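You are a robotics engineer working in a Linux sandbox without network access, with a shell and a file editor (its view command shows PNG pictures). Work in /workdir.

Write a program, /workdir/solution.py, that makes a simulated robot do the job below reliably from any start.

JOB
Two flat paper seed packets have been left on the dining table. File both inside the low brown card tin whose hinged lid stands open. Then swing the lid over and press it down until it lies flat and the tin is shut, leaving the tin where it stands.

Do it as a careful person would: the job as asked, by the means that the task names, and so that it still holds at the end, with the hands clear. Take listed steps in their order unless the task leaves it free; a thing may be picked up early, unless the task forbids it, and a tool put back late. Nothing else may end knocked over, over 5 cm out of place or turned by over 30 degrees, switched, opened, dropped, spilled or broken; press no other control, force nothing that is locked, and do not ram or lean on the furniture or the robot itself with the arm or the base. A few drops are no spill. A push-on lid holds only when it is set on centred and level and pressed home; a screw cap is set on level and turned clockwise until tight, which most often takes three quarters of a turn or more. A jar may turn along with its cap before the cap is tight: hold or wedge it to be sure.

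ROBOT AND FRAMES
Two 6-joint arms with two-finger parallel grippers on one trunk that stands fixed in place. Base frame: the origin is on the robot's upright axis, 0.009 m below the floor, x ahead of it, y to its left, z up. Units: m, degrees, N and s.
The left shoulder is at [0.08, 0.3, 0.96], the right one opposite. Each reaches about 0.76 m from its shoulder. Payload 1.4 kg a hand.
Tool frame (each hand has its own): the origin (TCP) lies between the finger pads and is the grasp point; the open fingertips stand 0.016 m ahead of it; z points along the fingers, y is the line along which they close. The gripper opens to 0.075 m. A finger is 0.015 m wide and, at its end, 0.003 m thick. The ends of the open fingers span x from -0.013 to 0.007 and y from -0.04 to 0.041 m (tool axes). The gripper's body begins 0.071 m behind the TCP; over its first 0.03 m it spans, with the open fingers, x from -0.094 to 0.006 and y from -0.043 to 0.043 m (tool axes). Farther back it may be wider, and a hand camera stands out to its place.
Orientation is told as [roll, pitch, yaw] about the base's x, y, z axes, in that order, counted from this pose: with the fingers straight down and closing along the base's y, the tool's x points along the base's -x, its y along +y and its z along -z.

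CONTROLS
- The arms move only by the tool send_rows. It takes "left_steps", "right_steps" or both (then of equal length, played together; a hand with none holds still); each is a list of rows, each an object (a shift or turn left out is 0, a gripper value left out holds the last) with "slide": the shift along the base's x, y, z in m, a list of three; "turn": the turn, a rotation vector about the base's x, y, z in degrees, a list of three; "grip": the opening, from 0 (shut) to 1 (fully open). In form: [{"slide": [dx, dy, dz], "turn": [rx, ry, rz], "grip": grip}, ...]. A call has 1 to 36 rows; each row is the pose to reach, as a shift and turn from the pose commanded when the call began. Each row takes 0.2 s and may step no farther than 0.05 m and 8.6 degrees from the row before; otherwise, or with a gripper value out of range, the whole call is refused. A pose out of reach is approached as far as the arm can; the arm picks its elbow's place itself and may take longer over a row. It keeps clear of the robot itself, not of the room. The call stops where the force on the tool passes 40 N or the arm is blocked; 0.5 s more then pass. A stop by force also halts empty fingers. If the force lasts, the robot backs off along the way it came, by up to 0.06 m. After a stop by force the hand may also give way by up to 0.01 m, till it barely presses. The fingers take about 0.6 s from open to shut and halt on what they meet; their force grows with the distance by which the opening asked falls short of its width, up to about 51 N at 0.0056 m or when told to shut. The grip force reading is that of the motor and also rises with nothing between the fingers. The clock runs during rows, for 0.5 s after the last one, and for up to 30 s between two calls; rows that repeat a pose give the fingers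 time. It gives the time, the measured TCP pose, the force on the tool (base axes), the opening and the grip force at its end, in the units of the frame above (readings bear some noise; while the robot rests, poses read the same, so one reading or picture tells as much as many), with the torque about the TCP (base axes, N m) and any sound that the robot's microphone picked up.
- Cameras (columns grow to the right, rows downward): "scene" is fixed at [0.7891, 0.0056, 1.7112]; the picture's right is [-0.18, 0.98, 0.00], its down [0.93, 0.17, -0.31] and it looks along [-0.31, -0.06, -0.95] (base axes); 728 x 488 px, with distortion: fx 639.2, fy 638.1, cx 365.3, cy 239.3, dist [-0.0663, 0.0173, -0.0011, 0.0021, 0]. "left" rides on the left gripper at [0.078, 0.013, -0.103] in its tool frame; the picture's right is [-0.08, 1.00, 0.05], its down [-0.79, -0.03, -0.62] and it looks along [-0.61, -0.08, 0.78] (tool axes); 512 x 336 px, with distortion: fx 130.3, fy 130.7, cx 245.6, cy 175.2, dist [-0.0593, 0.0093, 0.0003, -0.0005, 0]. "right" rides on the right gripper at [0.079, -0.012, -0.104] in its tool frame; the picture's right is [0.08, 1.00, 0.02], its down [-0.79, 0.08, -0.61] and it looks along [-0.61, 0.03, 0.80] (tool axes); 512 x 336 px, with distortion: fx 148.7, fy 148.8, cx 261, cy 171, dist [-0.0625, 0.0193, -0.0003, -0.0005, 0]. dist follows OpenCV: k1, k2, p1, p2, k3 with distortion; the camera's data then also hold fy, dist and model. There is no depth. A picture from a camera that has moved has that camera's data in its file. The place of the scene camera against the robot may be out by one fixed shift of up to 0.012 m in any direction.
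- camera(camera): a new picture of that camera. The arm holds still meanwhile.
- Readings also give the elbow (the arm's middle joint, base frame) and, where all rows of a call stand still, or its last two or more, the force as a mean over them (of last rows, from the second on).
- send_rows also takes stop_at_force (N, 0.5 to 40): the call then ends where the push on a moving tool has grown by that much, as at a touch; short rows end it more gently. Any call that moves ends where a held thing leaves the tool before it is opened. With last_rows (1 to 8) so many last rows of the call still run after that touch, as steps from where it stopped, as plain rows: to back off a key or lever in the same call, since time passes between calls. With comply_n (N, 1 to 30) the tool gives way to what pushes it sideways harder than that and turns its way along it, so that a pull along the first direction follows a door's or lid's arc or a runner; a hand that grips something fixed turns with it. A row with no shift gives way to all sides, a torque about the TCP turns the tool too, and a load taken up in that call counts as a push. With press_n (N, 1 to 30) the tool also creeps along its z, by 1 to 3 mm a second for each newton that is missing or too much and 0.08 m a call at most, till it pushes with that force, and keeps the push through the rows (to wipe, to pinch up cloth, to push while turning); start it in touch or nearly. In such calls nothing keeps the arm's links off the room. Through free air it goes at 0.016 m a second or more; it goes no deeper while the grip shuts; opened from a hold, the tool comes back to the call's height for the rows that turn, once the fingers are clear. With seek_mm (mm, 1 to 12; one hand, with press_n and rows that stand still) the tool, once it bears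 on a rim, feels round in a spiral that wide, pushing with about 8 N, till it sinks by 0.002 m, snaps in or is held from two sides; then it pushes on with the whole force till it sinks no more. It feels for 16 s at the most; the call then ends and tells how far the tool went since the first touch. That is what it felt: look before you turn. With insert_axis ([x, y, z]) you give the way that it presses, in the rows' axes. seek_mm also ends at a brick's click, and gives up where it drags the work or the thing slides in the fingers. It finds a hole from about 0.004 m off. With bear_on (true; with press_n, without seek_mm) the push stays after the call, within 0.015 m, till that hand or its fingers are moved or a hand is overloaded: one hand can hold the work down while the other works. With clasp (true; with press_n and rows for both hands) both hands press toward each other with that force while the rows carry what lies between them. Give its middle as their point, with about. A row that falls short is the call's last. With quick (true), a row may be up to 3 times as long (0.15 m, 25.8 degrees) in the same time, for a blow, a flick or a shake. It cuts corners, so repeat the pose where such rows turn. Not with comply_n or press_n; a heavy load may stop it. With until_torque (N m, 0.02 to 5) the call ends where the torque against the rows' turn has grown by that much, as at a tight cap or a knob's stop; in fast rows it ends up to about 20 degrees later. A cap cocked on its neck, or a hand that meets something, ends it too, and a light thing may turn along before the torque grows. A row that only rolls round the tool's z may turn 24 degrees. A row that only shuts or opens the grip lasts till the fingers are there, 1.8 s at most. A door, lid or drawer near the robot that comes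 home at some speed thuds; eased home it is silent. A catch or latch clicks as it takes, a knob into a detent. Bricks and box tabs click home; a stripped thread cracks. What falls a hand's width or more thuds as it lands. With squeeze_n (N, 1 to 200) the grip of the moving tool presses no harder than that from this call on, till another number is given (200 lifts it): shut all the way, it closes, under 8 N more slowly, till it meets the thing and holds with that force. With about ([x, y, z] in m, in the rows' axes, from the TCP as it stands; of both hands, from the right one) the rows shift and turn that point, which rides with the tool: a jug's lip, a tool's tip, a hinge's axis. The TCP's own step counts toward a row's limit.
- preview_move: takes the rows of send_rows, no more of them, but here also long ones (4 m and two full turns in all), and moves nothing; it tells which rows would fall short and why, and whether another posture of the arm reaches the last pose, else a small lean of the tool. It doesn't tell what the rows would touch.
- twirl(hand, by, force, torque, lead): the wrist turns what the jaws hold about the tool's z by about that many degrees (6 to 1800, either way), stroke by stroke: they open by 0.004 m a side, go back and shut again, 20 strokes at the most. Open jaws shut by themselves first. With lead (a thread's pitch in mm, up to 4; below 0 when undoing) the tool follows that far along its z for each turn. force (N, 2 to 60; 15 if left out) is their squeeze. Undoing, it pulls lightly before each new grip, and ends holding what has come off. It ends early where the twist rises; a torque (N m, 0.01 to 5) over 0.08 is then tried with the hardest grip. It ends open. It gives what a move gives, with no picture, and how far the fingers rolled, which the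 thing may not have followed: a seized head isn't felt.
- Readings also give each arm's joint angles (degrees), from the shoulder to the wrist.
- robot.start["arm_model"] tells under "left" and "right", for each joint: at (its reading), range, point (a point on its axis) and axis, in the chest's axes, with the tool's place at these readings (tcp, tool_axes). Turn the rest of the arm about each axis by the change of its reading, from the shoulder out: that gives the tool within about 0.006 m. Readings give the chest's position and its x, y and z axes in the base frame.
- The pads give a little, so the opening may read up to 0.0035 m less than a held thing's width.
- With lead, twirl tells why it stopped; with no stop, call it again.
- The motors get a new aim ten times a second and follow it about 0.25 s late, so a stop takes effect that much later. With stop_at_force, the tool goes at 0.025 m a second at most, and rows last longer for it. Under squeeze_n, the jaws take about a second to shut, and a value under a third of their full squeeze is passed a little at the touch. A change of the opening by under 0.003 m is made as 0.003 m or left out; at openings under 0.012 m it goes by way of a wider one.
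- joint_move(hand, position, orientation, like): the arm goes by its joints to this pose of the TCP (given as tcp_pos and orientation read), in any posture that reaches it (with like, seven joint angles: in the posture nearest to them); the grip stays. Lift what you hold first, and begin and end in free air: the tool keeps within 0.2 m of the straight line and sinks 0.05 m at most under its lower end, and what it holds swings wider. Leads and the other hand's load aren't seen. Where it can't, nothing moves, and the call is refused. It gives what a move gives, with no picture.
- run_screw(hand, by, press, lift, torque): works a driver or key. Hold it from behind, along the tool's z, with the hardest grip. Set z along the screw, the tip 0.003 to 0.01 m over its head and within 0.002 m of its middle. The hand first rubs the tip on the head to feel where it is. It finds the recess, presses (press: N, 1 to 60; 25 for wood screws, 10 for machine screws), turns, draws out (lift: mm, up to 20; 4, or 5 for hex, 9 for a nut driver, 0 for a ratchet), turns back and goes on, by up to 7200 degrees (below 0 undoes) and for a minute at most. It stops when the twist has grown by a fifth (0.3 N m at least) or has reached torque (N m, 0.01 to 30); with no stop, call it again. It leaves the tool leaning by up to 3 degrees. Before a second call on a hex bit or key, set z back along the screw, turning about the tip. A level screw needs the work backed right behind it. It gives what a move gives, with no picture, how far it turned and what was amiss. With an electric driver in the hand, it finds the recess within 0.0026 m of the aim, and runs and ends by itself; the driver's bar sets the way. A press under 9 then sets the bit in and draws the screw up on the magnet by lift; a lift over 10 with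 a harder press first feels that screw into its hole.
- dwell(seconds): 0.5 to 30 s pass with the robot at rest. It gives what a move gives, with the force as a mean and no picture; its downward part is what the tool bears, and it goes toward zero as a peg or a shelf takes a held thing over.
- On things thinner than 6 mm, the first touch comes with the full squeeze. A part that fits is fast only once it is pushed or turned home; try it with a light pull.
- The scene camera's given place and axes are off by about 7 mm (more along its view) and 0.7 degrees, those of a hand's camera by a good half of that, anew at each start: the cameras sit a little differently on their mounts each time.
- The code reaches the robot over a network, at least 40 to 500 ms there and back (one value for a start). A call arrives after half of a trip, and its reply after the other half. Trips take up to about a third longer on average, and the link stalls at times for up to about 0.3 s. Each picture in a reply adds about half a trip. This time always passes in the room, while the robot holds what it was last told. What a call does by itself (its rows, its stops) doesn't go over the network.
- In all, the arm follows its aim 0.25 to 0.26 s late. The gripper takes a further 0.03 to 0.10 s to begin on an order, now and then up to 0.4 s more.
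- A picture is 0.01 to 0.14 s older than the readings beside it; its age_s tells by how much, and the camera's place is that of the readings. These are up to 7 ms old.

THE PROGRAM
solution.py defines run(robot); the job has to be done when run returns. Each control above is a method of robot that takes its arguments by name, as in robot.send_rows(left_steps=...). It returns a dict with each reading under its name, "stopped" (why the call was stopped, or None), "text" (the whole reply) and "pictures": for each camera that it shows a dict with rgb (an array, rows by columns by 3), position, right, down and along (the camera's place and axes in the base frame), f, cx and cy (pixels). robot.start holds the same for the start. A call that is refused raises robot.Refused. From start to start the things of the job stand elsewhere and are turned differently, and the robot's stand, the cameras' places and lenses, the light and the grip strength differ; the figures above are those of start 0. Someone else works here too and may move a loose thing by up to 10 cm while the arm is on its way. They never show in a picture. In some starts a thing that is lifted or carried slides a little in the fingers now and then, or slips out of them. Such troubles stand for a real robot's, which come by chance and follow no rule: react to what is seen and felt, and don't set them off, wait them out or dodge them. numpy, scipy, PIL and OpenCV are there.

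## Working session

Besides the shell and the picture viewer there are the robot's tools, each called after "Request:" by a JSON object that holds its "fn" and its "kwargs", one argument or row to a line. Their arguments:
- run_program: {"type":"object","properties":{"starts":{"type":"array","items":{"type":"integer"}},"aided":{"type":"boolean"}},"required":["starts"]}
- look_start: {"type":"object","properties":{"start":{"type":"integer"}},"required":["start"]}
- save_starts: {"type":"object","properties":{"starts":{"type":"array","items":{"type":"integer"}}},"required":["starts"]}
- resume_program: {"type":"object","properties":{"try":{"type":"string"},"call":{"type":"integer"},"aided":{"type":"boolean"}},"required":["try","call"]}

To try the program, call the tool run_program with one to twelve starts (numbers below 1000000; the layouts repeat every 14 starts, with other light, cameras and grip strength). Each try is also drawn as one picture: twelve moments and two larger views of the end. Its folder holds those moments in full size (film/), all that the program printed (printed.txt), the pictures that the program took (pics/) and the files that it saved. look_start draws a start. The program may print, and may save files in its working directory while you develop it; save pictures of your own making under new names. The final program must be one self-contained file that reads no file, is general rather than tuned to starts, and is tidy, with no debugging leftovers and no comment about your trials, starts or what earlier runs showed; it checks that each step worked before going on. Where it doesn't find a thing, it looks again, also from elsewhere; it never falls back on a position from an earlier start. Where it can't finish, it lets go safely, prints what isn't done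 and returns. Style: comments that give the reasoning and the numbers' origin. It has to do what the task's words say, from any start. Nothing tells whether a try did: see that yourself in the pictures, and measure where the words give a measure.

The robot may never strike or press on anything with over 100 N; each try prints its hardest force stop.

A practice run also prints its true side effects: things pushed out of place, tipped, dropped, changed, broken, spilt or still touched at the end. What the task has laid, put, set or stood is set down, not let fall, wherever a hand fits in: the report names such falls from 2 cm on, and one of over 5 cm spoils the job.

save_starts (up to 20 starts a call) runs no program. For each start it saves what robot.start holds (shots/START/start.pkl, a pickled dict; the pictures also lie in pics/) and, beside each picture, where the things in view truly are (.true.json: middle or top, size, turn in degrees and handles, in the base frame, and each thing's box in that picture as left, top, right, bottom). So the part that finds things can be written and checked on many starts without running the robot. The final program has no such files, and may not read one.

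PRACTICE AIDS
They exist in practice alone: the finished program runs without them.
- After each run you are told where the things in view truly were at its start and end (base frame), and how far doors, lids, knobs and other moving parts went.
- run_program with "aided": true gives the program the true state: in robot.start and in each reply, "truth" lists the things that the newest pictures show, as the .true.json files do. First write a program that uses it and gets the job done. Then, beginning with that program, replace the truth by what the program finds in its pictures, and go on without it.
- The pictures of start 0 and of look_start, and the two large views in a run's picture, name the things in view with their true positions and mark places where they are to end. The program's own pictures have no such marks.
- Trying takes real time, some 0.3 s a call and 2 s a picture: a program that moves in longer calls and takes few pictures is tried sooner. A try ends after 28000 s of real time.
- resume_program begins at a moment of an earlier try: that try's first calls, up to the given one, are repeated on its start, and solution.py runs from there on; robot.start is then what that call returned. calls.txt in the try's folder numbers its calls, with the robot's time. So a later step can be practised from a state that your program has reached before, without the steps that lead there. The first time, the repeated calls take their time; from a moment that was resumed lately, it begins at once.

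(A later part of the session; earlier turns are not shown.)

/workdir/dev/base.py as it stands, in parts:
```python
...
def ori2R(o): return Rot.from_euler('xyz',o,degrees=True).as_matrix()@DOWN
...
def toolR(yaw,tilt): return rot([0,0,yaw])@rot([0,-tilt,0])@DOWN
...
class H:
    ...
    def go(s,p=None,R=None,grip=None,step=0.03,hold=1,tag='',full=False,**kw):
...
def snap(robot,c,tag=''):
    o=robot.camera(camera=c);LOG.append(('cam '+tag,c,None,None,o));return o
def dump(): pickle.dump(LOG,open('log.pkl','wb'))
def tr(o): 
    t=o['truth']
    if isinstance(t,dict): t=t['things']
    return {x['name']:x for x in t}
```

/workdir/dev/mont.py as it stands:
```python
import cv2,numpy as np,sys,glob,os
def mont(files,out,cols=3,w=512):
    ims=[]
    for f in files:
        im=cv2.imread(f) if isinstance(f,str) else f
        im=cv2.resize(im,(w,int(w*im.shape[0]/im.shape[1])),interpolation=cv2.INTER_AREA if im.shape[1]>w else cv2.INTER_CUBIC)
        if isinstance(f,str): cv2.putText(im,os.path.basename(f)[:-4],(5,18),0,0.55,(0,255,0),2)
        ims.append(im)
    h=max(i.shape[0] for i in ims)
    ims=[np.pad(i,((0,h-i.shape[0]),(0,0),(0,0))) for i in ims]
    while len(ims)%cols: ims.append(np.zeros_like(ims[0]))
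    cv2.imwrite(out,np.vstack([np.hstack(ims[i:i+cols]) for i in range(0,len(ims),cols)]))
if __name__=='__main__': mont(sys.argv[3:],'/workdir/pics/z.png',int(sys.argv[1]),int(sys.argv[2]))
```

View /workdir/pics/z.png

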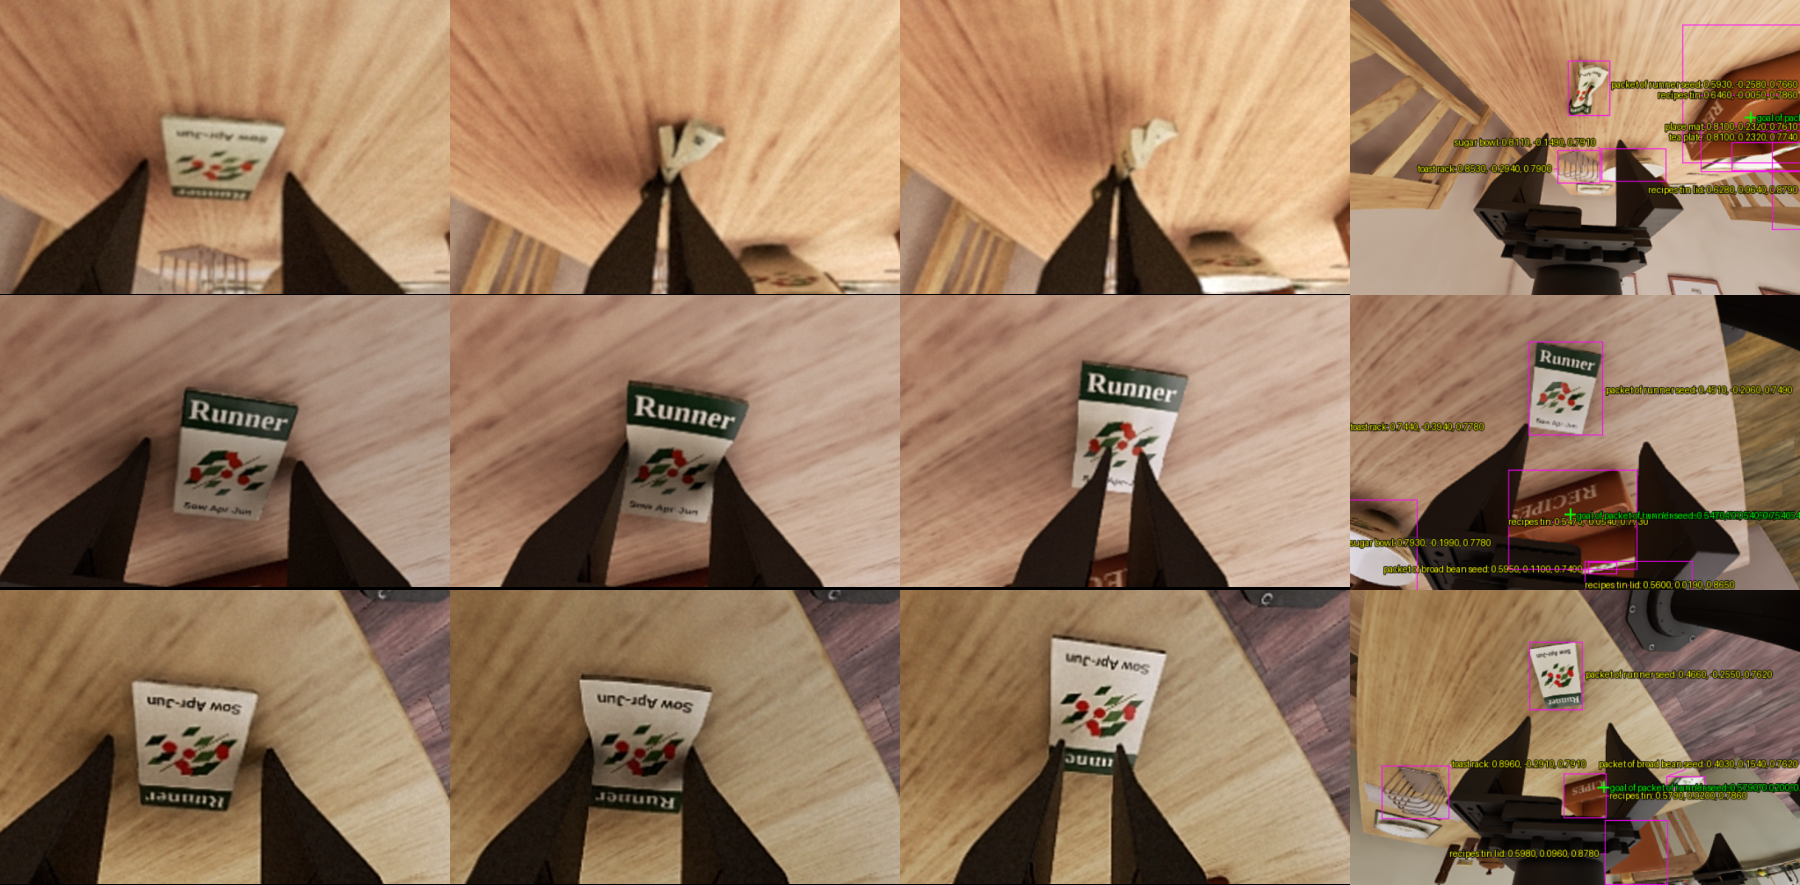

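```bash
cd /workdir; cat >> dev/base.py <<'E'
def pyaw(P):
    if 'yaw' in P: return (P['yaw']+180)%180-90
    c=np.array(P['corners']);a=c[1]-c[0]+c[2]-c[3];b=c[2]-c[1]+c[3]-c[0]
    d=a if np.linalg.norm(a)>np.linalg.norm(b) else b
    return (np.degrees(np.arctan2(d[1],d[0]))+90)%180-90
def pinfo(P,z0): return (P['centre'],[round((c[2]-z0)*1000) for c in P.get('corners',[])],round((P.get('top_z',0)-z0)*1000))
E
cat dev/base.py > solution.py; cat >> solution.py <<'E'
def run(robot):
    try: main(robot)
    finally: dump(); print('.'*1500)
def main(robot):
    N='packet of runner seed'
    T=tr(robot.start);P=T[N];c=np.array(P['centre']);z0=P['foot_top_z'][0]
    h=H(robot,'right')
    tilt=25 if c[0]>0.55 else 5
    def aim(P): return np.array(P['centre']),toolR(pyaw(P),tilt)
    c,R=aim(P)
    h.go([c[0]-0.02,c[1],z0+0.12],R,tag='above')
    for w in (0.050,0.048,0.046,0.044,0.041):
        for z in (0.05,0.03,0.03):
            h.go([c[0]-0.005,c[1],z0+z],R,tag='low',hold=1)
            o=snap(robot,'right')
            c,R=aim(tr(o)[N])
        h.go([c[0]-0.005,c[1],z0+0.0],R,tag=f'touch',hold=2,step=0.005)
        snap(robot,'right')
        h.go(grip=0.058/0.075,hold=0,tag='pre')
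        o=h.go(grip=w/0.075,hold=0,tag=f'#grip{w}');print('#',pinfo(tr(o)[N],z0))
        snap(robot,'right','g')
        o=h.go(h.p+[0,0,0.05],tag='#lift',step=0.008);print('#',pinfo(tr(o)[N],z0))
        h.go(h.p+[0,-0.05,0],step=0.05,hold=0);o=h.go(h.p+[0,0.05,0],step=0.05,hold=15,tag='#shake');print('#',pinfo(tr(o)[N],z0))
        snap(robot,'right','g')
        h.go(h.p+[0,0,-0.045],tag='down',step=0.01)
        h.go(grip=1,hold=0,tag='open')
        o=h.go(h.p+[0,0,0.07],tag='lift');print('#',pinfo(tr(o)[N],z0))
        c,R=aim(tr(o)[N])
E
```

```text
(no output)
```

Request:
{"fn": "run_program", "kwargs": {
  "starts": [0,5,13],
  "aided": true
}}

```text
start 0: the program ran to its end; ended at 105 s after 91 calls; force stops 0; side effects: none; picture: runs/004_start0/film.png
truly, at the start (base frame, m): packet of broad bean seed middle [0.575, 0.177, 0.761], turned 174.0 degrees; recipes tin middle [0.646, -0.005, 0.786], turned 15.0 degrees; packet of runner seed middle [0.593, -0.255, 0.761], turned -101.0 degrees; recipes tin lid middle [0.628, 0.064, 0.879], turned to 97.4 degrees (shut 0.0, open 105.0); tea plate middle [0.81, 0.232, 0.774], turned -175.0 degrees; place mat middle [0.81, 0.232, 0.761], turned -175.0 degrees; sugar lump middle [0.797, -0.15, 0.779], turned -42.0 degrees
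truly, at the end (base frame, m): packet of broad bean seed middle [0.575, 0.177, 0.761], turned 174.0 degrees; recipes tin middle [0.646, -0.005, 0.786], turned 15.0 degrees; packet of runner seed middle [0.521, -0.33, 0.761]; recipes tin lid middle [0.628, 0.064, 0.879], turned to 97.4 degrees (shut 0.0, open 105.0); sugar lump middle [0.797, -0.15, 0.779], turned -42.0 degrees; sugar lump middle [0.81, -0.163, 0.779], turned -42.0 degrees; sugar bowl middle [0.811, -0.149, 0.791], turned -42.0 degrees; toast rack middle [0.853, -0.294, 0.79], turned 33.0 degrees; sugar lump middle [0.811, -0.135, 0.779], turned -42.0 degrees; sugar lump middle [0.825, -0.148, 0.779], turned -42.0 degrees; tea plate middle [0.81, 0.232, 0.774], turned -175.0 degrees; place mat middle [0.81, 0.232, 0.761], turned -175.0 degrees
truly, parts that move: recipes tin lid turns from 0 (shut) to 105 (open) degrees: 97.4 at the start, 97.4 to 97.4 on the way, 97.4 at the end

#lift t 95.9 cmd [ 0.532 -0.315  0.809] err [-3.3  0.  -9.2] rerr [-0.4  1.   0.2] F [0.4, -0.3, -1.9] M [-0.09, -0.03, 0.06] w 0.0409 0.1 None []
# ([0.531, -0.316, 0.762], [4, 1, 1, 4], 5)
 t 96.7 cmd [ 0.532 -0.365  0.809] err [-3.   2.7 -8.3] rerr [-0.2  0.9 -0.1] F [2.9, 0.2, -1.4] M [-0.04, 0.0, -0.04] w 0.0409 0.1 None []
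#shake t 100.5 cmd [ 0.532 -0.315  0.809] err [-0.7  2.6 -5.7] rerr [0.3 0.3 0.4] F [4.2, 0.4, -1.0] M [0.05, -0.03, 0.08] w 0.0409 0.1 None []
# ([0.531, -0.316, 0.761], [4, 1, 1, 1], 5)
down t 102.4 cmd [ 0.532 -0.315  0.764] err [ 2.4  1.1 10.1] rerr [ 0.1 -0.7  0.3] F [0.0, 0.0, 3.9] M [0.03, 0.1, -0.02] w 0.0409 0.5 None []
open t 103.8 cmd [ 0.532 -0.315  0.764] err [ 8.5  0.8 11.3] rerr [ 0.1 -2.2  0.4] F [-3.3, -0.1, 3.0] M [-0.05, 0.05, 0.02] w 0.0748 0.0 None []
lift t 105.2 cmd [ 0.532 -0.315  0.834] err [-3.1  0.  -6.3] rerr [-0.   0.7  0.3] F [0.7, -0.6, -1.8] M [-0.05, -0.07, 0.05] w 0.0748 0.1 None []
# ([0.521, -0.33, 0.761], [4, 1, 1, 1], 4)
............................................................................................................................................................................................................................................................................................................................................................................................................................................................................................................................................................................................................................................................................................................................................................................................................................................................................................................................................................................................................................................................................................................................................................................................................................................................................................................................................................................................................................................................................................................................................................

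start 5: the program ran to its end; ended at 106 s after 91 calls; force stops 0; side effects: none; picture: runs/004_start5/film.png
truly, at the start (base frame, m): packet of broad bean seed middle [0.595, 0.11, 0.749], turned -30.0 degrees; recipes tin middle [0.547, -0.054, 0.773], turned -11.0 degrees; packet of runner seed middle [0.462, -0.256, 0.749], turned 136.0 degrees; recipes tin lid middle [0.56, 0.019, 0.865], turned to 100.0 degrees (shut 0.0, open 105.0); toast rack middle [0.744, -0.394, 0.778], turned -44.0 degrees; sugar lump middle [0.782, -0.207, 0.766], turned -9.0 degrees; sugar lump middle [0.786, -0.186, 0.766], turned -9.0 degrees; sugar bowl middle [0.793, -0.199, 0.778], turned -9.0 degrees; sugar lump middle [0.801, -0.211, 0.766], turned -9.0 degrees; sugar lump middle [0.805, -0.19, 0.766], turned -9.0 degrees
truly, at the end (base frame, m): packet of broad bean seed middle [0.595, 0.11, 0.749], turned -30.0 degrees; recipes tin middle [0.547, -0.054, 0.773], turned -11.0 degrees; packet of runner seed middle [0.387, -0.243, 0.749]; recipes tin lid middle [0.56, 0.019, 0.865], turned to 100.0 degrees (shut 0.0, open 105.0); toast rack middle [0.744, -0.394, 0.778], turned -44.0 degrees; sugar lump middle [0.782, -0.207, 0.766], turned -9.0 degrees; sugar lump middle [0.786, -0.186, 0.766], turned -9.0 degrees; sugar bowl middle [0.793, -0.199, 0.778], turned -9.0 degrees; sugar lump middle [0.801, -0.211, 0.766], turned -9.0 degrees; sugar lump middle [0.805, -0.19, 0.766], turned -9.0 degrees
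truly, parts that move: recipes tin lid turns from 0 (shut) to 105 (open) degrees: 100 at the start, 100 to 100 on the way, 100 at the end
t t 96.4 cmd [ 0.395 -0.24   0.796] err [-3.3 -3.1 -6.1] rerr [-0.8  0.6 -0.2] F [1.0, 1.1, -1.7] M [-0.06, -0.04, -0.02] w 0.0411 0.1 None []
# ([0.389, -0.245, 0.749], [4, 3, 1, 1], 7)
 t 97.2 cmd [ 0.395 -0.29   0.796] err [-2.1  0.5 -2.7] rerr [-0.3  0.3 -0.2] F [-1.8, 1.6, -0.1] M [-0.12, -0.06, -0.1] w 0.0411 0.1 None []
#shake t 101.0 cmd [ 0.395 -0.24   0.796] err [0.5 0.7 1.5] rerr [ 0.3 -0.6  0.2] F [-3.9, -0.3, 0.6] M [0.06, -0.07, 0.03] w 0.0411 0.0 None []
# ([0.389, -0.244, 0.749], [3, 2, 1, 1], 6)
down t 103.0 cmd [ 0.395 -0.24   0.751] err [ 4.3  0.4 13.7] rerr [-0.  -1.   0.1] F [-1.5, 0.2, 8.9] M [-0.13, -0.06, 0.04] w 0.0411 0.0 None []
open t 104.4 cmd [ 0.395 -0.24   0.751] err [ 3.6 -0.4 15.1] rerr [-0.5 -0.9  0. ] F [-1.1, -0.5, 0.9] M [-0.05, 0.05, -0.02] w 0.075 0.0 None []
lift t 105.8 cmd [ 0.395 -0.24   0.821] err [-2.2 -1.8 -5.9] rerr [-0.4  0.6 -0. ] F [-0.3, 0.2, -1.9] M [0.01, -0.03, 0.01] w 0.075 0.1 None []
# ([0.387, -0.243, 0.749], [2, 1, 2, 1], 5)
..............................................................................................................................................................................................................................................................................................................................................................................................................................................................................................................................................................................................................................................................................................................................................................................................................................................................................................................................................................................................................................................................................................................................................................................................................................................................................................................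..............................................................................................................................................................................................................................................

start 13: the program ran to its end; ended at 100 s after 91 calls; force stops 0; side effects: none; picture: runs/004_start13/film.png
truly, at the start (base frame, m): packet of broad bean seed middle [0.403, 0.154, 0.762], turned -130.0 degrees; recipes tin middle [0.579, 0.02, 0.786], turned -14.0 degrees; packet of runner seed middle [0.476, -0.234, 0.762], turned -46.0 degrees; recipes tin lid middle [0.598, 0.096, 0.878], turned to 103.6 degrees (shut 0.0, open 105.0); tea plate middle [0.807, 0.214, 0.775], turned 171.0 degrees; place mat middle [0.807, 0.214, 0.762], turned 171.0 degrees
truly, at the end (base frame, m): packet of broad bean seed middle [0.403, 0.154, 0.762], turned -130.0 degrees; recipes tin middle [0.579, 0.02, 0.786], turned -14.0 degrees; packet of runner seed middle [0.44, -0.234, 0.762]; recipes tin lid middle [0.598, 0.096, 0.878], turned to 103.6 degrees (shut 0.0, open 105.0); tea plate middle [0.807, 0.214, 0.775], turned 171.0 degrees; place mat middle [0.807, 0.214, 0.762], turned 171.0 degrees
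truly, parts that move: recipes tin lid turns from 0 (shut) to 105 (open) degrees: 103.6 at the start, 103.6 to 103.6 on the way, 103.6 at the end
 5)
#lift t 90.6 cmd [ 0.441 -0.232  0.81 ] err [ 1.1 -0.8  7.6] rerr [-0.3  0.  -0. ] F [-0.1, -0.9, -2.5] M [0.0, -0.05, 0.02] w 0.0409 0.0 None []
# ([0.44, -0.234, 0.762], [1, 1, 4, 4], 4)
 t 91.6 cmd [ 0.441 -0.282  0.81 ] err [ 5.   0.5 11.4] rerr [-0.4 -0.4 -0.3] F [1.1, 0.4, -1.8] M [-0.04, -0.02, -0.12] w 0.0409 0.1 None []
#shake t 95.4 cmd [ 0.441 -0.232  0.81 ] err [ 6.1  0.6 18.5] rerr [ 0.1 -1.4  0.3] F [-3.3, -0.2, 0.0] M [0.02, -0.03, 0.05] w 0.0409 0.2 None []
# ([0.44, -0.234, 0.762], [1, 1, 1, 4], 4)
down t 97.2 cmd [ 0.441 -0.232  0.765] err [ 7.4  0.3 22. ] rerr [ 0.2 -1.6  0.2] F [0.2, -0.3, 1.8] M [0.01, 0.05, 0.06] w 0.0409 0.1 None []
open t 98.2 cmd [ 0.441 -0.232  0.765] err [ 6.9  0.2 21.1] rerr [ 0.3 -1.7  0.2] F [-0.3, -0.1, 2.0] M [-0.02, 0.04, 0.01] w 0.075 0.0 None []
lift t 99.6 cmd [ 0.441 -0.232  0.835] err [ 1.8 -0.6 10.9] rerr [-0.1 -0.4  0.3] F [-0.3, 0.5, -1.5] M [0.01, -0.04, 0.03] w 0.075 0.1 None []
# ([0.44, -0.234, 0.762], [1, 1, 1, 4], 4)
......................................................................................................................................................................................................................................................................................................................................................................................................................................................................................................................................................................................................................................................................................................................................................................................................................................................................................................................................................................................................................................................................................................................................................................................................................................................................................................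......................................................................................................................................................................................................................................................
```

```bash
cd /workdir; for s in 0 5 13; do echo == $s; grep '^#' runs/004_start$s/printed.txt | sed -E 's/cmd.* w /w /' | cut -c1-100 | paste - - - - - - - ; done; python3 -c "
import sys,pickle;sys.path.insert(0,'dev')
from mont import *
fs=[]
for s in (0,5,13):
    L=[o['pictures']['right']['rgb'][...,::-1] for t,_,_,_,o in pickle.load(open(f'runs/004_start{s}/log.pkl','rb')) if t=='cam g']
    for im in L[1::2]: fs.append(np.ascontiguousarray(im[90:210,190:350] if s!=5 else im[60:240,150:390]))
mont(fs,'pics/z.png',5,340)
"
```

```text
== 0
#grip0.05 t 10.4 w 0.0501 0.3 None []	# ([0.592, -0.261, 0.761], [1, 1, 1, 1], 4)	#lift t 12.8 w 0.0501 0.1 None []	# ([0.584, -0.259, 0.761], [1, 1, 1, 1], 4)	#shake t 17.3 w 0.0501 0.0 None []	# ([0.584, -0.259, 0.761], [1, 1, 1, 1], 4)	# ([0.583, -0.271, 0.761], [1, 1, 1, 1], 5)
#grip0.048 t 29.9 w 0.0482 0.2 None []	# ([0.581, -0.274, 0.761], [4, 1, 1, 1], 5)	#lift t 32.2 w 0.0479 0.0 None []	# ([0.575, -0.274, 0.761], [1, 1, 1, 1], 4)	#shake t 36.8 w 0.0479 0.0 None []	# ([0.575, -0.274, 0.761], [1, 1, 1, 1], 4)	# ([0.568, -0.285, 0.761], [1, 2, 2, 1], 5)
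#grip0.046 t 53.8 w 0.0462 0.4 None []	# ([0.567, -0.288, 0.761], [1, 1, 4, 1], 5)	#lift t 56.2 w 0.0462 0.0 None []	# ([0.561, -0.287, 0.761], [1, 1, 4, 1], 5)	#shake t 60.8 w 0.0462 0.0 None []	# ([0.561, -0.287, 0.761], [1, 1, 4, 1], 5)	# ([0.555, -0.298, 0.761], [1, 1, 1, 1], 5)
#grip0.044 t 73.4 w 0.0442 0.7 None []	# ([0.554, -0.302, 0.761], [1, 1, 1, 1], 5)	#lift t 75.8 w 0.044 0.1 None []	# ([0.546, -0.301, 0.761], [1, 1, 1, 1], 4)	#shake t 80.3 w 0.044 0.0 None []	# ([0.546, -0.301, 0.761], [1, 1, 1, 1], 4)	# ([0.537, -0.315, 0.761], [1, 1, 1, 1], 4)
#grip0.041 t 93.6 w 0.0417 0.5 None []	# ([0.535, -0.318, 0.763], [4, 4, 1, 4], 9)	#lift t 95.9 w 0.0409 0.1 None []	# ([0.531, -0.316, 0.762], [4, 1, 1, 4], 5)	#shake t 100.5 w 0.0409 0.1 None []	# ([0.531, -0.316, 0.761], [4, 1, 1, 1], 5)	# ([0.521, -0.33, 0.761], [4, 1, 1, 1], 4)
== 5
#grip0.05 t 10.6 w 0.0501 1.7 None []	# ([0.468, -0.261, 0.749], [1, 1, 1, 1], 4)	#lift t 13.0 w 0.0498 0.1 None []	# ([0.452, -0.259, 0.749], [1, 1, 1, 1], 4)	#shake t 17.6 w 0.0498 0.1 None []	# ([0.452, -0.259, 0.749], [1, 1, 1, 1], 4)	# ([0.452, -0.259, 0.749], [1, 1, 1, 1], 4)
#grip0.048 t 30.7 w 0.0459 0.6 None []	# ([0.454, -0.26, 0.749], [1, 1, 1, 1], 4)	#lift t 33.6 w 0.0489 0.1 None []	# ([0.44, -0.259, 0.749], [1, 1, 1, 1], 4)	#shake t 38.2 w 0.0489 0.0 None []	# ([0.44, -0.259, 0.749], [1, 1, 1, 1], 4)	# ([0.439, -0.257, 0.749], [1, 1, 1, 1], 4)
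#grip0.046 t 50.4 w 0.0459 2.2 None []	# ([0.442, -0.26, 0.749], [1, 1, 1, 1], 4)	#lift t 52.8 w 0.0456 0.0 None []	# ([0.428, -0.26, 0.749], [1, 1, 1, 1], 5)	#shake t 57.3 w 0.0456 0.0 None []	# ([0.428, -0.26, 0.749], [1, 1, 1, 1], 5)	# ([0.42, -0.251, 0.749], [1, 1, 1, 1], 5)
#grip0.044 t 69.9 w 0.0438 0.3 None []	# ([0.423, -0.253, 0.749], [1, 1, 1, 1], 5)	#lift t 72.3 w 0.0438 0.1 None []	# ([0.412, -0.252, 0.749], [2, 2, 1, 1], 5)	#shake t 76.9 w 0.0438 0.0 None []	# ([0.412, -0.252, 0.749], [1, 1, 1, 1], 5)	# ([0.4, -0.24, 0.749], [1, 1, 1, 1], 5)
#grip0.041 t 94.1 w 0.0414 0.1 None []	# ([0.403, -0.242, 0.753], [4, 4, 5, 5], 15)	#lift t 96.4 w 0.0411 0.1 None []	# ([0.389, -0.245, 0.749], [4, 3, 1, 1], 7)	#shake t 101.0 w 0.0411 0.0 None []	# ([0.389, -0.244, 0.749], [3, 2, 1, 1], 6)	# ([0.387, -0.243, 0.749], [2, 1, 2, 1], 5)
== 13
#grip0.05 t 11.1 w 0.0483 1.5 None []	# ([0.476, -0.234, 0.762], [1, 1, 1, 1], 4)	#lift t 13.4 w 0.051 0.0 None []	# ([0.467, -0.235, 0.762], [1, 1, 1, 1], 4)	#shake t 18.1 w 0.051 0.0 None []	# ([0.467, -0.235, 0.762], [1, 1, 1, 1], 4)	# ([0.457, -0.226, 0.762], [4, 2, 1, 1], 5)
#grip0.048 t 31.1 w 0.0489 0.1 stopped in row 1 (right hand): the held thing left the tool; the comm	# ([0.458, -0.227, 0.762], [1, 1, 1, 1], 5)	#lift t 33.4 w 0.0489 0.1 None []	# ([0.453, -0.228, 0.762], [1, 1, 1, 1], 4)	#shake t 38.1 w 0.0489 0.0 None []	# ([0.453, -0.228, 0.762], [1, 1, 1, 1], 4)	# ([0.453, -0.228, 0.762], [1, 1, 1, 1], 4)
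#grip0.046 t 50.5 w 0.046 0.2 None []	# ([0.454, -0.229, 0.762], [1, 1, 1, 1], 4)	#lift t 52.7 w 0.046 0.1 None []	# ([0.447, -0.23, 0.762], [1, 1, 1, 1], 4)	#shake t 57.5 w 0.046 0.0 None []	# ([0.447, -0.23, 0.762], [1, 1, 1, 1], 4)	# ([0.447, -0.23, 0.762], [1, 1, 1, 1], 4)
#grip0.044 t 69.4 w 0.0441 0.5 None []	# ([0.446, -0.231, 0.762], [1, 1, 4, 1], 4)	#lift t 71.7 w 0.0441 0.1 None []	# ([0.446, -0.232, 0.762], [1, 1, 1, 1], 4)	#shake t 76.4 w 0.0441 0.0 None []	# ([0.446, -0.232, 0.762], [1, 1, 1, 1], 4)	# ([0.446, -0.232, 0.762], [1, 1, 1, 1], 4)
#grip0.041 t 88.3 w 0.0412 0.8 None []	# ([0.447, -0.233, 0.762], [2, 1, 1, 1], 5)	#lift t 90.6 w 0.0409 0.0 None []	# ([0.44, -0.234, 0.762], [1, 1, 4, 4], 4)	#shake t 95.4 w 0.0409 0.2 None []	# ([0.44, -0.234, 0.762], [1, 1, 1, 4], 4)	# ([0.44, -0.234, 0.762], [1, 1, 1, 4], 4)
```

View /workdir/pics/z.png

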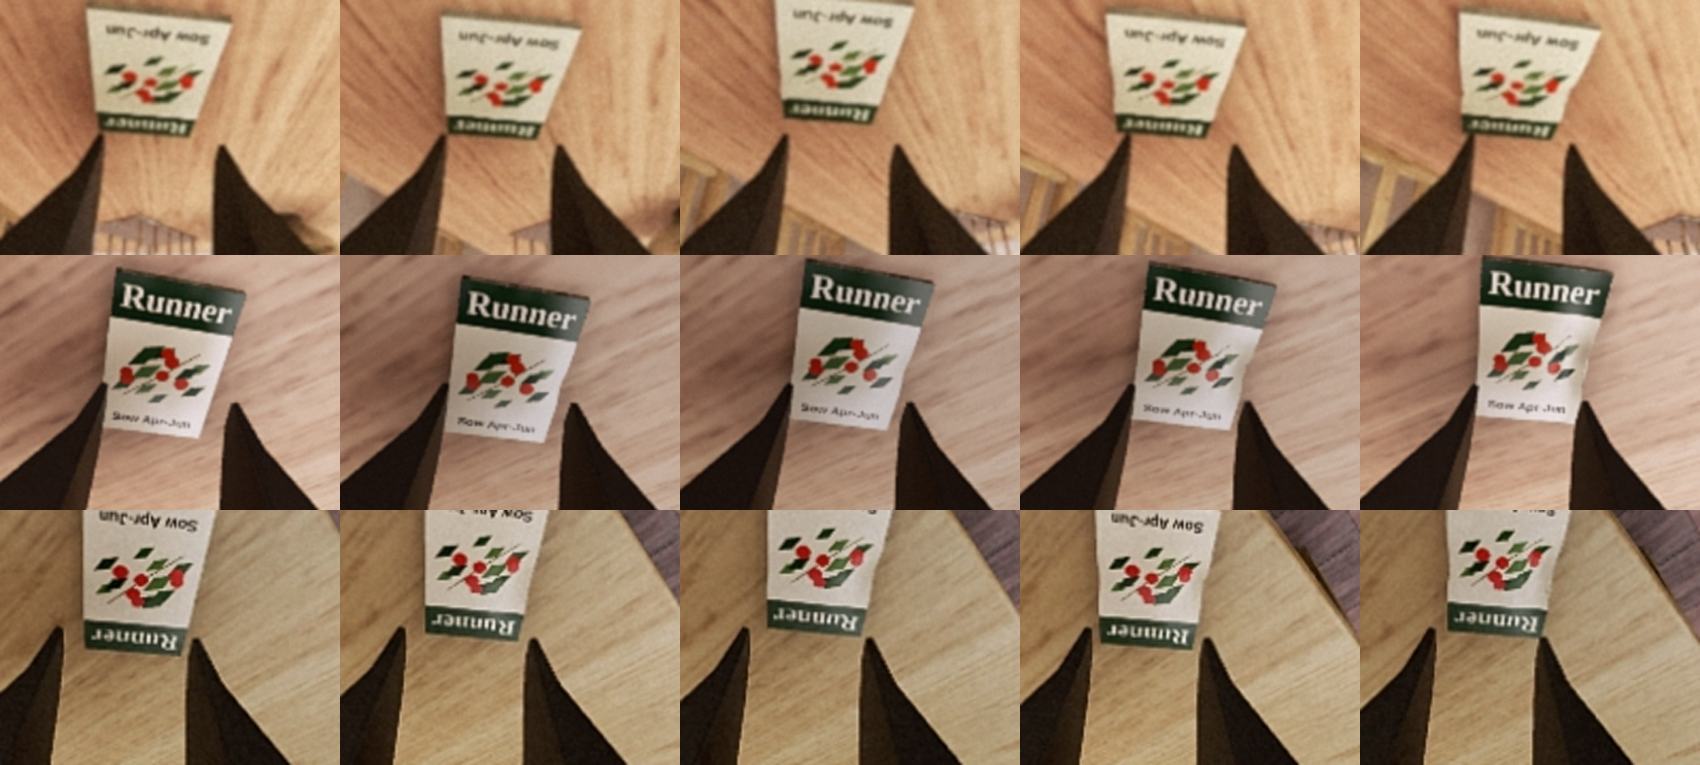

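```bash
cd /workdir; cat > dev/vis0.py <<'E'
import cv2, numpy as np
from scipy.spatial.transform import Rotation as Rot
class View:
    def __init__(s,pic):
        s.rgb=np.asarray(pic['rgb']).astype(np.float32)
        s.pos=np.array(pic['position'],float)
        u,_,vt=np.linalg.svd(np.array([pic['right'],pic['down'],pic['along']],float));s.R=u@vt
        s.f=np.array([pic['f'],pic.get('fy',pic['f'])]);s.c=np.array([pic['cx'],pic['cy']]);s.d=np.array(pic.get('dist',np.zeros(5)))
    def project(s,P):
        q=(np.asarray(P)-s.pos)@s.R.T
        z=np.maximum(q[...,2],1e-3);x=q[...,0]/z;y=q[...,1]/z
        k1,k2,p1,p2,k3=s.d;r=np.minimum(x*x+y*y,8);g=1+r*(k1+r*(k2+r*k3))
        return np.stack([x*g+2*p1*x*y+p2*(r+2*x*x),y*g+p1*(r+2*y*y)+2*p2*x*y],-1)*s.f+s.c
    def ray(s,uv):
        K=np.array([[s.f[0],0,s.c[0]],[0,s.f[1],s.c[1]],[0,0,1]])
        q=cv2.undistortPoints(np.array(uv,float).reshape(-1,1,2),K,s.d).reshape(-1,2)
        return np.c_[q,np.ones(len(q))]@s.R
def sample(img,uv):
    sh=uv.shape[:-1];m=uv.reshape(sh[0],-1,2).astype(np.float32)
    return cv2.remap(img,m,None,cv2.INTER_LINEAR,borderMode=cv2.BORDER_REPLICATE).reshape(sh+img.shape[2:])
def ortho(v,c,yaw,hw,hh,res):
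    a=np.radians(yaw);ex=np.array([np.cos(a),np.sin(a),0]);ey=np.array([-np.sin(a),np.cos(a),0])
    X,Y=np.meshgrid(np.arange(-hh,hh,res)+res/2,np.arange(-hw,hw,res)+res/2,indexing='ij')
    return sample(v.rgb,v.project(c+X[...,None]*ex+Y[...,None]*ey))
def fit_packet(v,c,yaw):
    """c top centre, yaw long axis. coarse by ortho then 6dof"""
    res=0.001
    best=None
    for dy in range(-12,13,3):
        o=np.log(ortho(v,c,yaw+dy,0.07,0.08,res)+8)
        w=(o[...,0]-o[...,2]);w=np.clip((np.median(w)-w)/0.15,0,1);w[o.mean(2)<np.log(45)]=0.5
        for sc in (0.92,1,1.08):
            a,b=int(78*sc),int(52*sc)
            t=-np.ones((a+12,b+12),np.float32);t[6:-6,6:-6]=1;t[12:-12,12:-12]=0.2
            r=cv2.matchTemplate((w-0.5).astype(np.float32),t,cv2.TM_CCORR)/sc
            _,m,_,l=cv2.minMaxLoc(r)
            if best is None or m>best[0]: best=(m,yaw+dy,sc,(l[1]+t.shape[0]/2)*res-0.08,(l[0]+t.shape[1]/2)*res-0.07)
    _,yaw,sc,dx,dy=best
    R0=Rot.from_euler('z',yaw,degrees=True).as_matrix();c=c+R0@[dx,dy,0];c=v.pos+(c-v.pos)/sc
    L,W=0.039,0.026
    s=np.linspace(-0.9,0.9,16);P=[];T=[]
    for sg in (1,-1):
        P+=[[L*k,sg*W,0] for k in s];T+=[[1,0,0]]*16
        P+=[[sg*L,W*k,0] for k in s];T+=[[0,1,0]]*16
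    P=np.array(P);T=np.array(T,float)
    cam=R0.T@(v.pos-c)
    for ax,h in ((0,L),(1,W)):
        if abs(cam[ax])>h: P[np.abs(P[:,ax]-np.sign(cam[ax])*h)<1e-6,2]=-0.005
    def pose(x): return c+x[:3],Rot.from_rotvec(x[3:]).as_matrix()@R0
    def pr(x,P): p,R=pose(x);return v.project(p+P@R.T)
    x=np.zeros(6);lg=np.log(v.rgb+8);F=np.dstack([lg[...,0]-lg[...,2],(lg[...,0]-lg[...,1])*1.5,lg.mean(2)*0.25])
    for rng in (5,3,2,1.5):
        uv=pr(x,P);t=pr(x,P+T*0.001)-uv;ln=np.linalg.norm(t,axis=1,keepdims=True);t/=ln;n=t[:,::-1]*[1,-1]
        d=np.arange(-rng-1,rng+1.01,0.25)
        pts=uv[:,None,None]+d[None,:,None,None]*n[:,None,None]+np.linspace(-2,2,5)[None,None,:,None]*(t*ln)[:,None,None]
        prof=sample(F,pts).mean(2);g=np.linalg.norm(prof[:,8:]-prof[:,:-8],axis=2);d=d[4:-4]
        gm=g.max(1,keepdims=True);wt=np.maximum(g-0.7*gm,0);off=(wt*d).sum(1)/wt.sum(1)
        tgt=uv+off[:,None]*n
        for it in range(5):
            r=((pr(x,P)-tgt)*n).sum(1)
            J=np.stack([((pr(x+e*1e-5,P)-pr(x,P))*n).sum(1)/1e-5 for e in np.eye(6)],1)
            w=1/(1+(r/(0.2*rng))**2)/(0.2*rng)**2;pri=1/np.array([.02]*3+[.1]*3)**2
            x-=np.linalg.solve(J.T@(w[:,None]*J)+np.diag(pri),J.T@(w*r)+pri*x)
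    return pose(x)+(np.median(np.abs(r)),tgt)
E
cat > dev/a1.py <<'E'
import sys,pickle;sys.path.insert(0,'dev')
from base import *;from vis0 import *
np.set_printoptions(precision=1,suppress=True)
for f in sys.argv[2:]:
    print(f);k=0
    for tag,s,p,R,o in pickle.load(open(f+'/log.pkl','rb')):
        if p is not None: last=o;lt=tag;continue
        if s=='scene' or last[s+'_gripper_width']<0.07: continue
        P=tr(o)['packet of runner seed'];v=View(o['pictures'][s]);c=np.array(P['centre'])+[0,0,0.0025]
        p,R,res,_=fit_packet(v,c,pyaw(P))
        Rt=ori2R(last[s+'_orientation']);pt=np.array(last[s+'_tcp_pos']);n=R[:,2]
        tips=[((pt+Rt@[0,y,0.016]-p)@n+0.005)*1000 for y in (-0.0375,0.0375)]
        print(lt,'dpos',(p-c)*1000,'roll %.1f pitcherr %.1f'%(np.degrees(np.arcsin(n@Rt[:,1])),np.degrees(np.arcsin(n@Rt[:,0])-np.arcsin(Rt[2,0]))),'yawerr %.1f'%(np.degrees(np.arctan2(R[1,0],R[0,0]))-pyaw(P)),'tips',np.array(tips),'res %.2f'%res)
        k+=1
        if k>=int(sys.argv[1]):break
E
python3 dev/a1.py 12 runs/003_start{0,5,13}
```

```text
runs/003_start0
above dpos [-6.2 -4.7 -5.4] roll -0.1 pitcherr -8.9 yawerr 0.9 tips [111.7 111.6] res 0.17
low dpos [-2.5 -3.7 -5.8] roll 0.3 pitcherr -7.2 yawerr 0.7 tips [59.3 59.7] res 0.18
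low dpos [-1.4 -2.9 -5.7] roll 1.8 pitcherr -6.8 yawerr -0.6 tips [38.4 40.8] res 0.24
low dpos [-0.5 -3.3 -5.8] roll 1.0 pitcherr -6.5 yawerr -0.0 tips [29.  30.2] res 0.22
low dpos [-0.5 -3.3 -5.8] roll 0.7 pitcherr -6.5 yawerr 0.2 tips [29.1 30. ] res 0.20
z0.015 dpos [-4.8 -2.3 -4.6] roll 1.1 pitcherr -3.3 yawerr -0.4 tips [13.2 14.7] res 0.16
z0.01 dpos [ 1.  -3.3 -5.8] roll 1.1 pitcherr -6.1 yawerr 0.6 tips [10.  11.5] res 0.17
z0.005 dpos [ 1.1 -3.7 -5.7] roll 1.8 pitcherr -5.8 yawerr -0.9 tips [4.9 7.2] res 0.23
z0.0 dpos [ 1.4 -3.6 -6.1] roll 1.9 pitcherr -5.8 yawerr -1.0 tips [4.9 7.4] res 0.25
z-0.005 dpos [-3.6 -2.9 -5.6] roll 1.5 pitcherr -3.4 yawerr -0.6 tips [4.5 6.6] res 0.22
z-0.01 dpos [ 1.7 -4.4 -6.4] roll 1.9 pitcherr -5.9 yawerr -1.0 tips [4.6 7.1] res 0.23
ease dpos [-3.2 -2.9 -5.1] roll 1.6 pitcherr -3.3 yawerr -0.4 tips [4.8 6.8] res 0.20
runs/003_start5
above dpos [ 4.5  5.4 -4.1] roll 2.4 pitcherr -2.3 yawerr 0.5 tips [108.6 111.7] res 0.12
low dpos [  2.9  10.5 -11.1] roll 3.4 pitcherr 0.2 yawerr -0.7 tips [53.2 57.6] res 0.12
low dpos [ 0.6 10.4 -4.5] roll 2.0 pitcherr -1.1 yawerr 0.6 tips [30.6 33.2] res 0.15
low dpos [-0.  10.8 -4.2] roll 2.5 pitcherr -1.2 yawerr 0.6 tips [20.4 23.6] res 0.15
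low dpos [ 0.  10.8 -4.4] roll 2.4 pitcherr -1.2 yawerr 0.5 tips [20.6 23.7] res 0.15
z0.015 dpos [-0.4 11.5 -5.1] roll 2.5 pitcherr -0.7 yawerr 0.1 tips [ 8.  11.2] res 0.15
z0.01 dpos [-0.5 11.9 -5. ] roll 2.5 pitcherr -0.9 yawerr 0.0 tips [5.8 9.1] res 0.10
z0.005 dpos [-0.7 11.7 -5.2] roll 2.5 pitcherr -1.0 yawerr 0.1 tips [5.6 8.9] res 0.12
z0.0 dpos [-0.5 11.4 -5.6] roll 2.2 pitcherr -0.9 yawerr 0.0 tips [5.6 8.5] res 0.11
z-0.005 dpos [-0.4 11.  -5.8] roll 2.0 pitcherr -1.0 yawerr -0.1 tips [5.3 8. ] res 0.09
z-0.01 dpos [-0.2 10.3 -6.5] roll 1.7 pitcherr -0.8 yawerr -0.3 tips [5.6 7.8] res 0.12
ease dpos [-0.3  9.5 -4.8] roll 1.7 pitcherr -0.9 yawerr -0.3 tips [5.4 7.6] res 0.12
runs/003_start13
above dpos [ 5.1  7.1 -3. ] roll 1.7 pitcherr -4.3 yawerr -0.5 tips [106.8 109. ] res 0.14
low dpos [ 4.   6.5 -2.2] roll 0.5 pitcherr -3.4 yawerr -0.7 tips [51.5 52.1] res 0.19
low dpos [ 3.4  6.5 -1.6] roll 2.3 pitcherr -3.2 yawerr -1.0 tips [29.7 32.7] res 0.15
low dpos [ 3.5  6.5 -1.9] roll -0.1 pitcherr -2.9 yawerr -0.7 tips [21.9 21.8] res 0.16
low dpos [ 3.4  6.5 -1.9] roll 1.2 pitcherr -3.2 yawerr -0.9 tips [21.  22.6] res 0.15
z0.015 dpos [ 3.4  7.2 -2.2] roll -0.4 pitcherr -3.4 yawerr -0.8 tips [7.1 6.6] res 0.12
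z0.01 dpos [ 3.6  7.1 -2.2] roll -0.2 pitcherr -3.3 yawerr -0.6 tips [2.8 2.5] res 0.18
z0.005 dpos [ 3.7  7.2 -2.9] roll -0.0 pitcherr -3.3 yawerr -0.7 tips [2.9 2.9] res 0.17
z0.0 dpos [ 3.5  7.1 -2.8] roll -0.3 pitcherr -3.1 yawerr -0.7 tips [2.8 2.5] res 0.18
z-0.005 dpos [ 3.6  7.  -3.3] roll 0.6 pitcherr -2.9 yawerr -1.0 tips [2.4 3.1] res 0.15
z-0.01 dpos [ 3.7  6.7 -3.6] roll 0.1 pitcherr -2.7 yawerr -0.9 tips [2.8 2.9] res 0.14
ease dpos [ 3.4  6.9 -2.7] roll 0.2 pitcherr -3.0 yawerr -0.8 tips [2.8 3.1] res 0.14
```

```bash
cd /workdir; cat > dev/a2.py <<'E'
import sys,pickle;sys.path.insert(0,'dev')
from base import *;from vis0 import *;from mont import mont
ims=[]
for st in (0,5,13):
    L=pickle.load(open(f'runs/003_start{st}/log.pkl','rb'));S=View(pickle.load(open(f'shots/{st}/start.pkl','rb'))['pictures']['scene'])
    os_=[o for t,s,p,R,o in L if p is None and s=='right']
    P=tr(os_[0])['packet of runner seed'];c=np.array(P['centre'])-[0,0,0.0025]
    for v in (S,View(os_[0]['pictures']['right']),View(os_[8]['pictures']['right'])):
        o=ortho(v,c,0,0.2,0.2,0.001);g=np.log(o.mean(2)+8);b=cv2.GaussianBlur(g,(0,0),1.2)-cv2.GaussianBlur(g,(0,0),6)
        ims.append(cv2.cvtColor(np.clip(128+b*1500,0,255).astype(np.uint8),cv2.COLOR_GRAY2BGR))
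mont(ims,'pics/z.png',3,400)
E
python3 dev/a2.py
```

```text
(no output)
```

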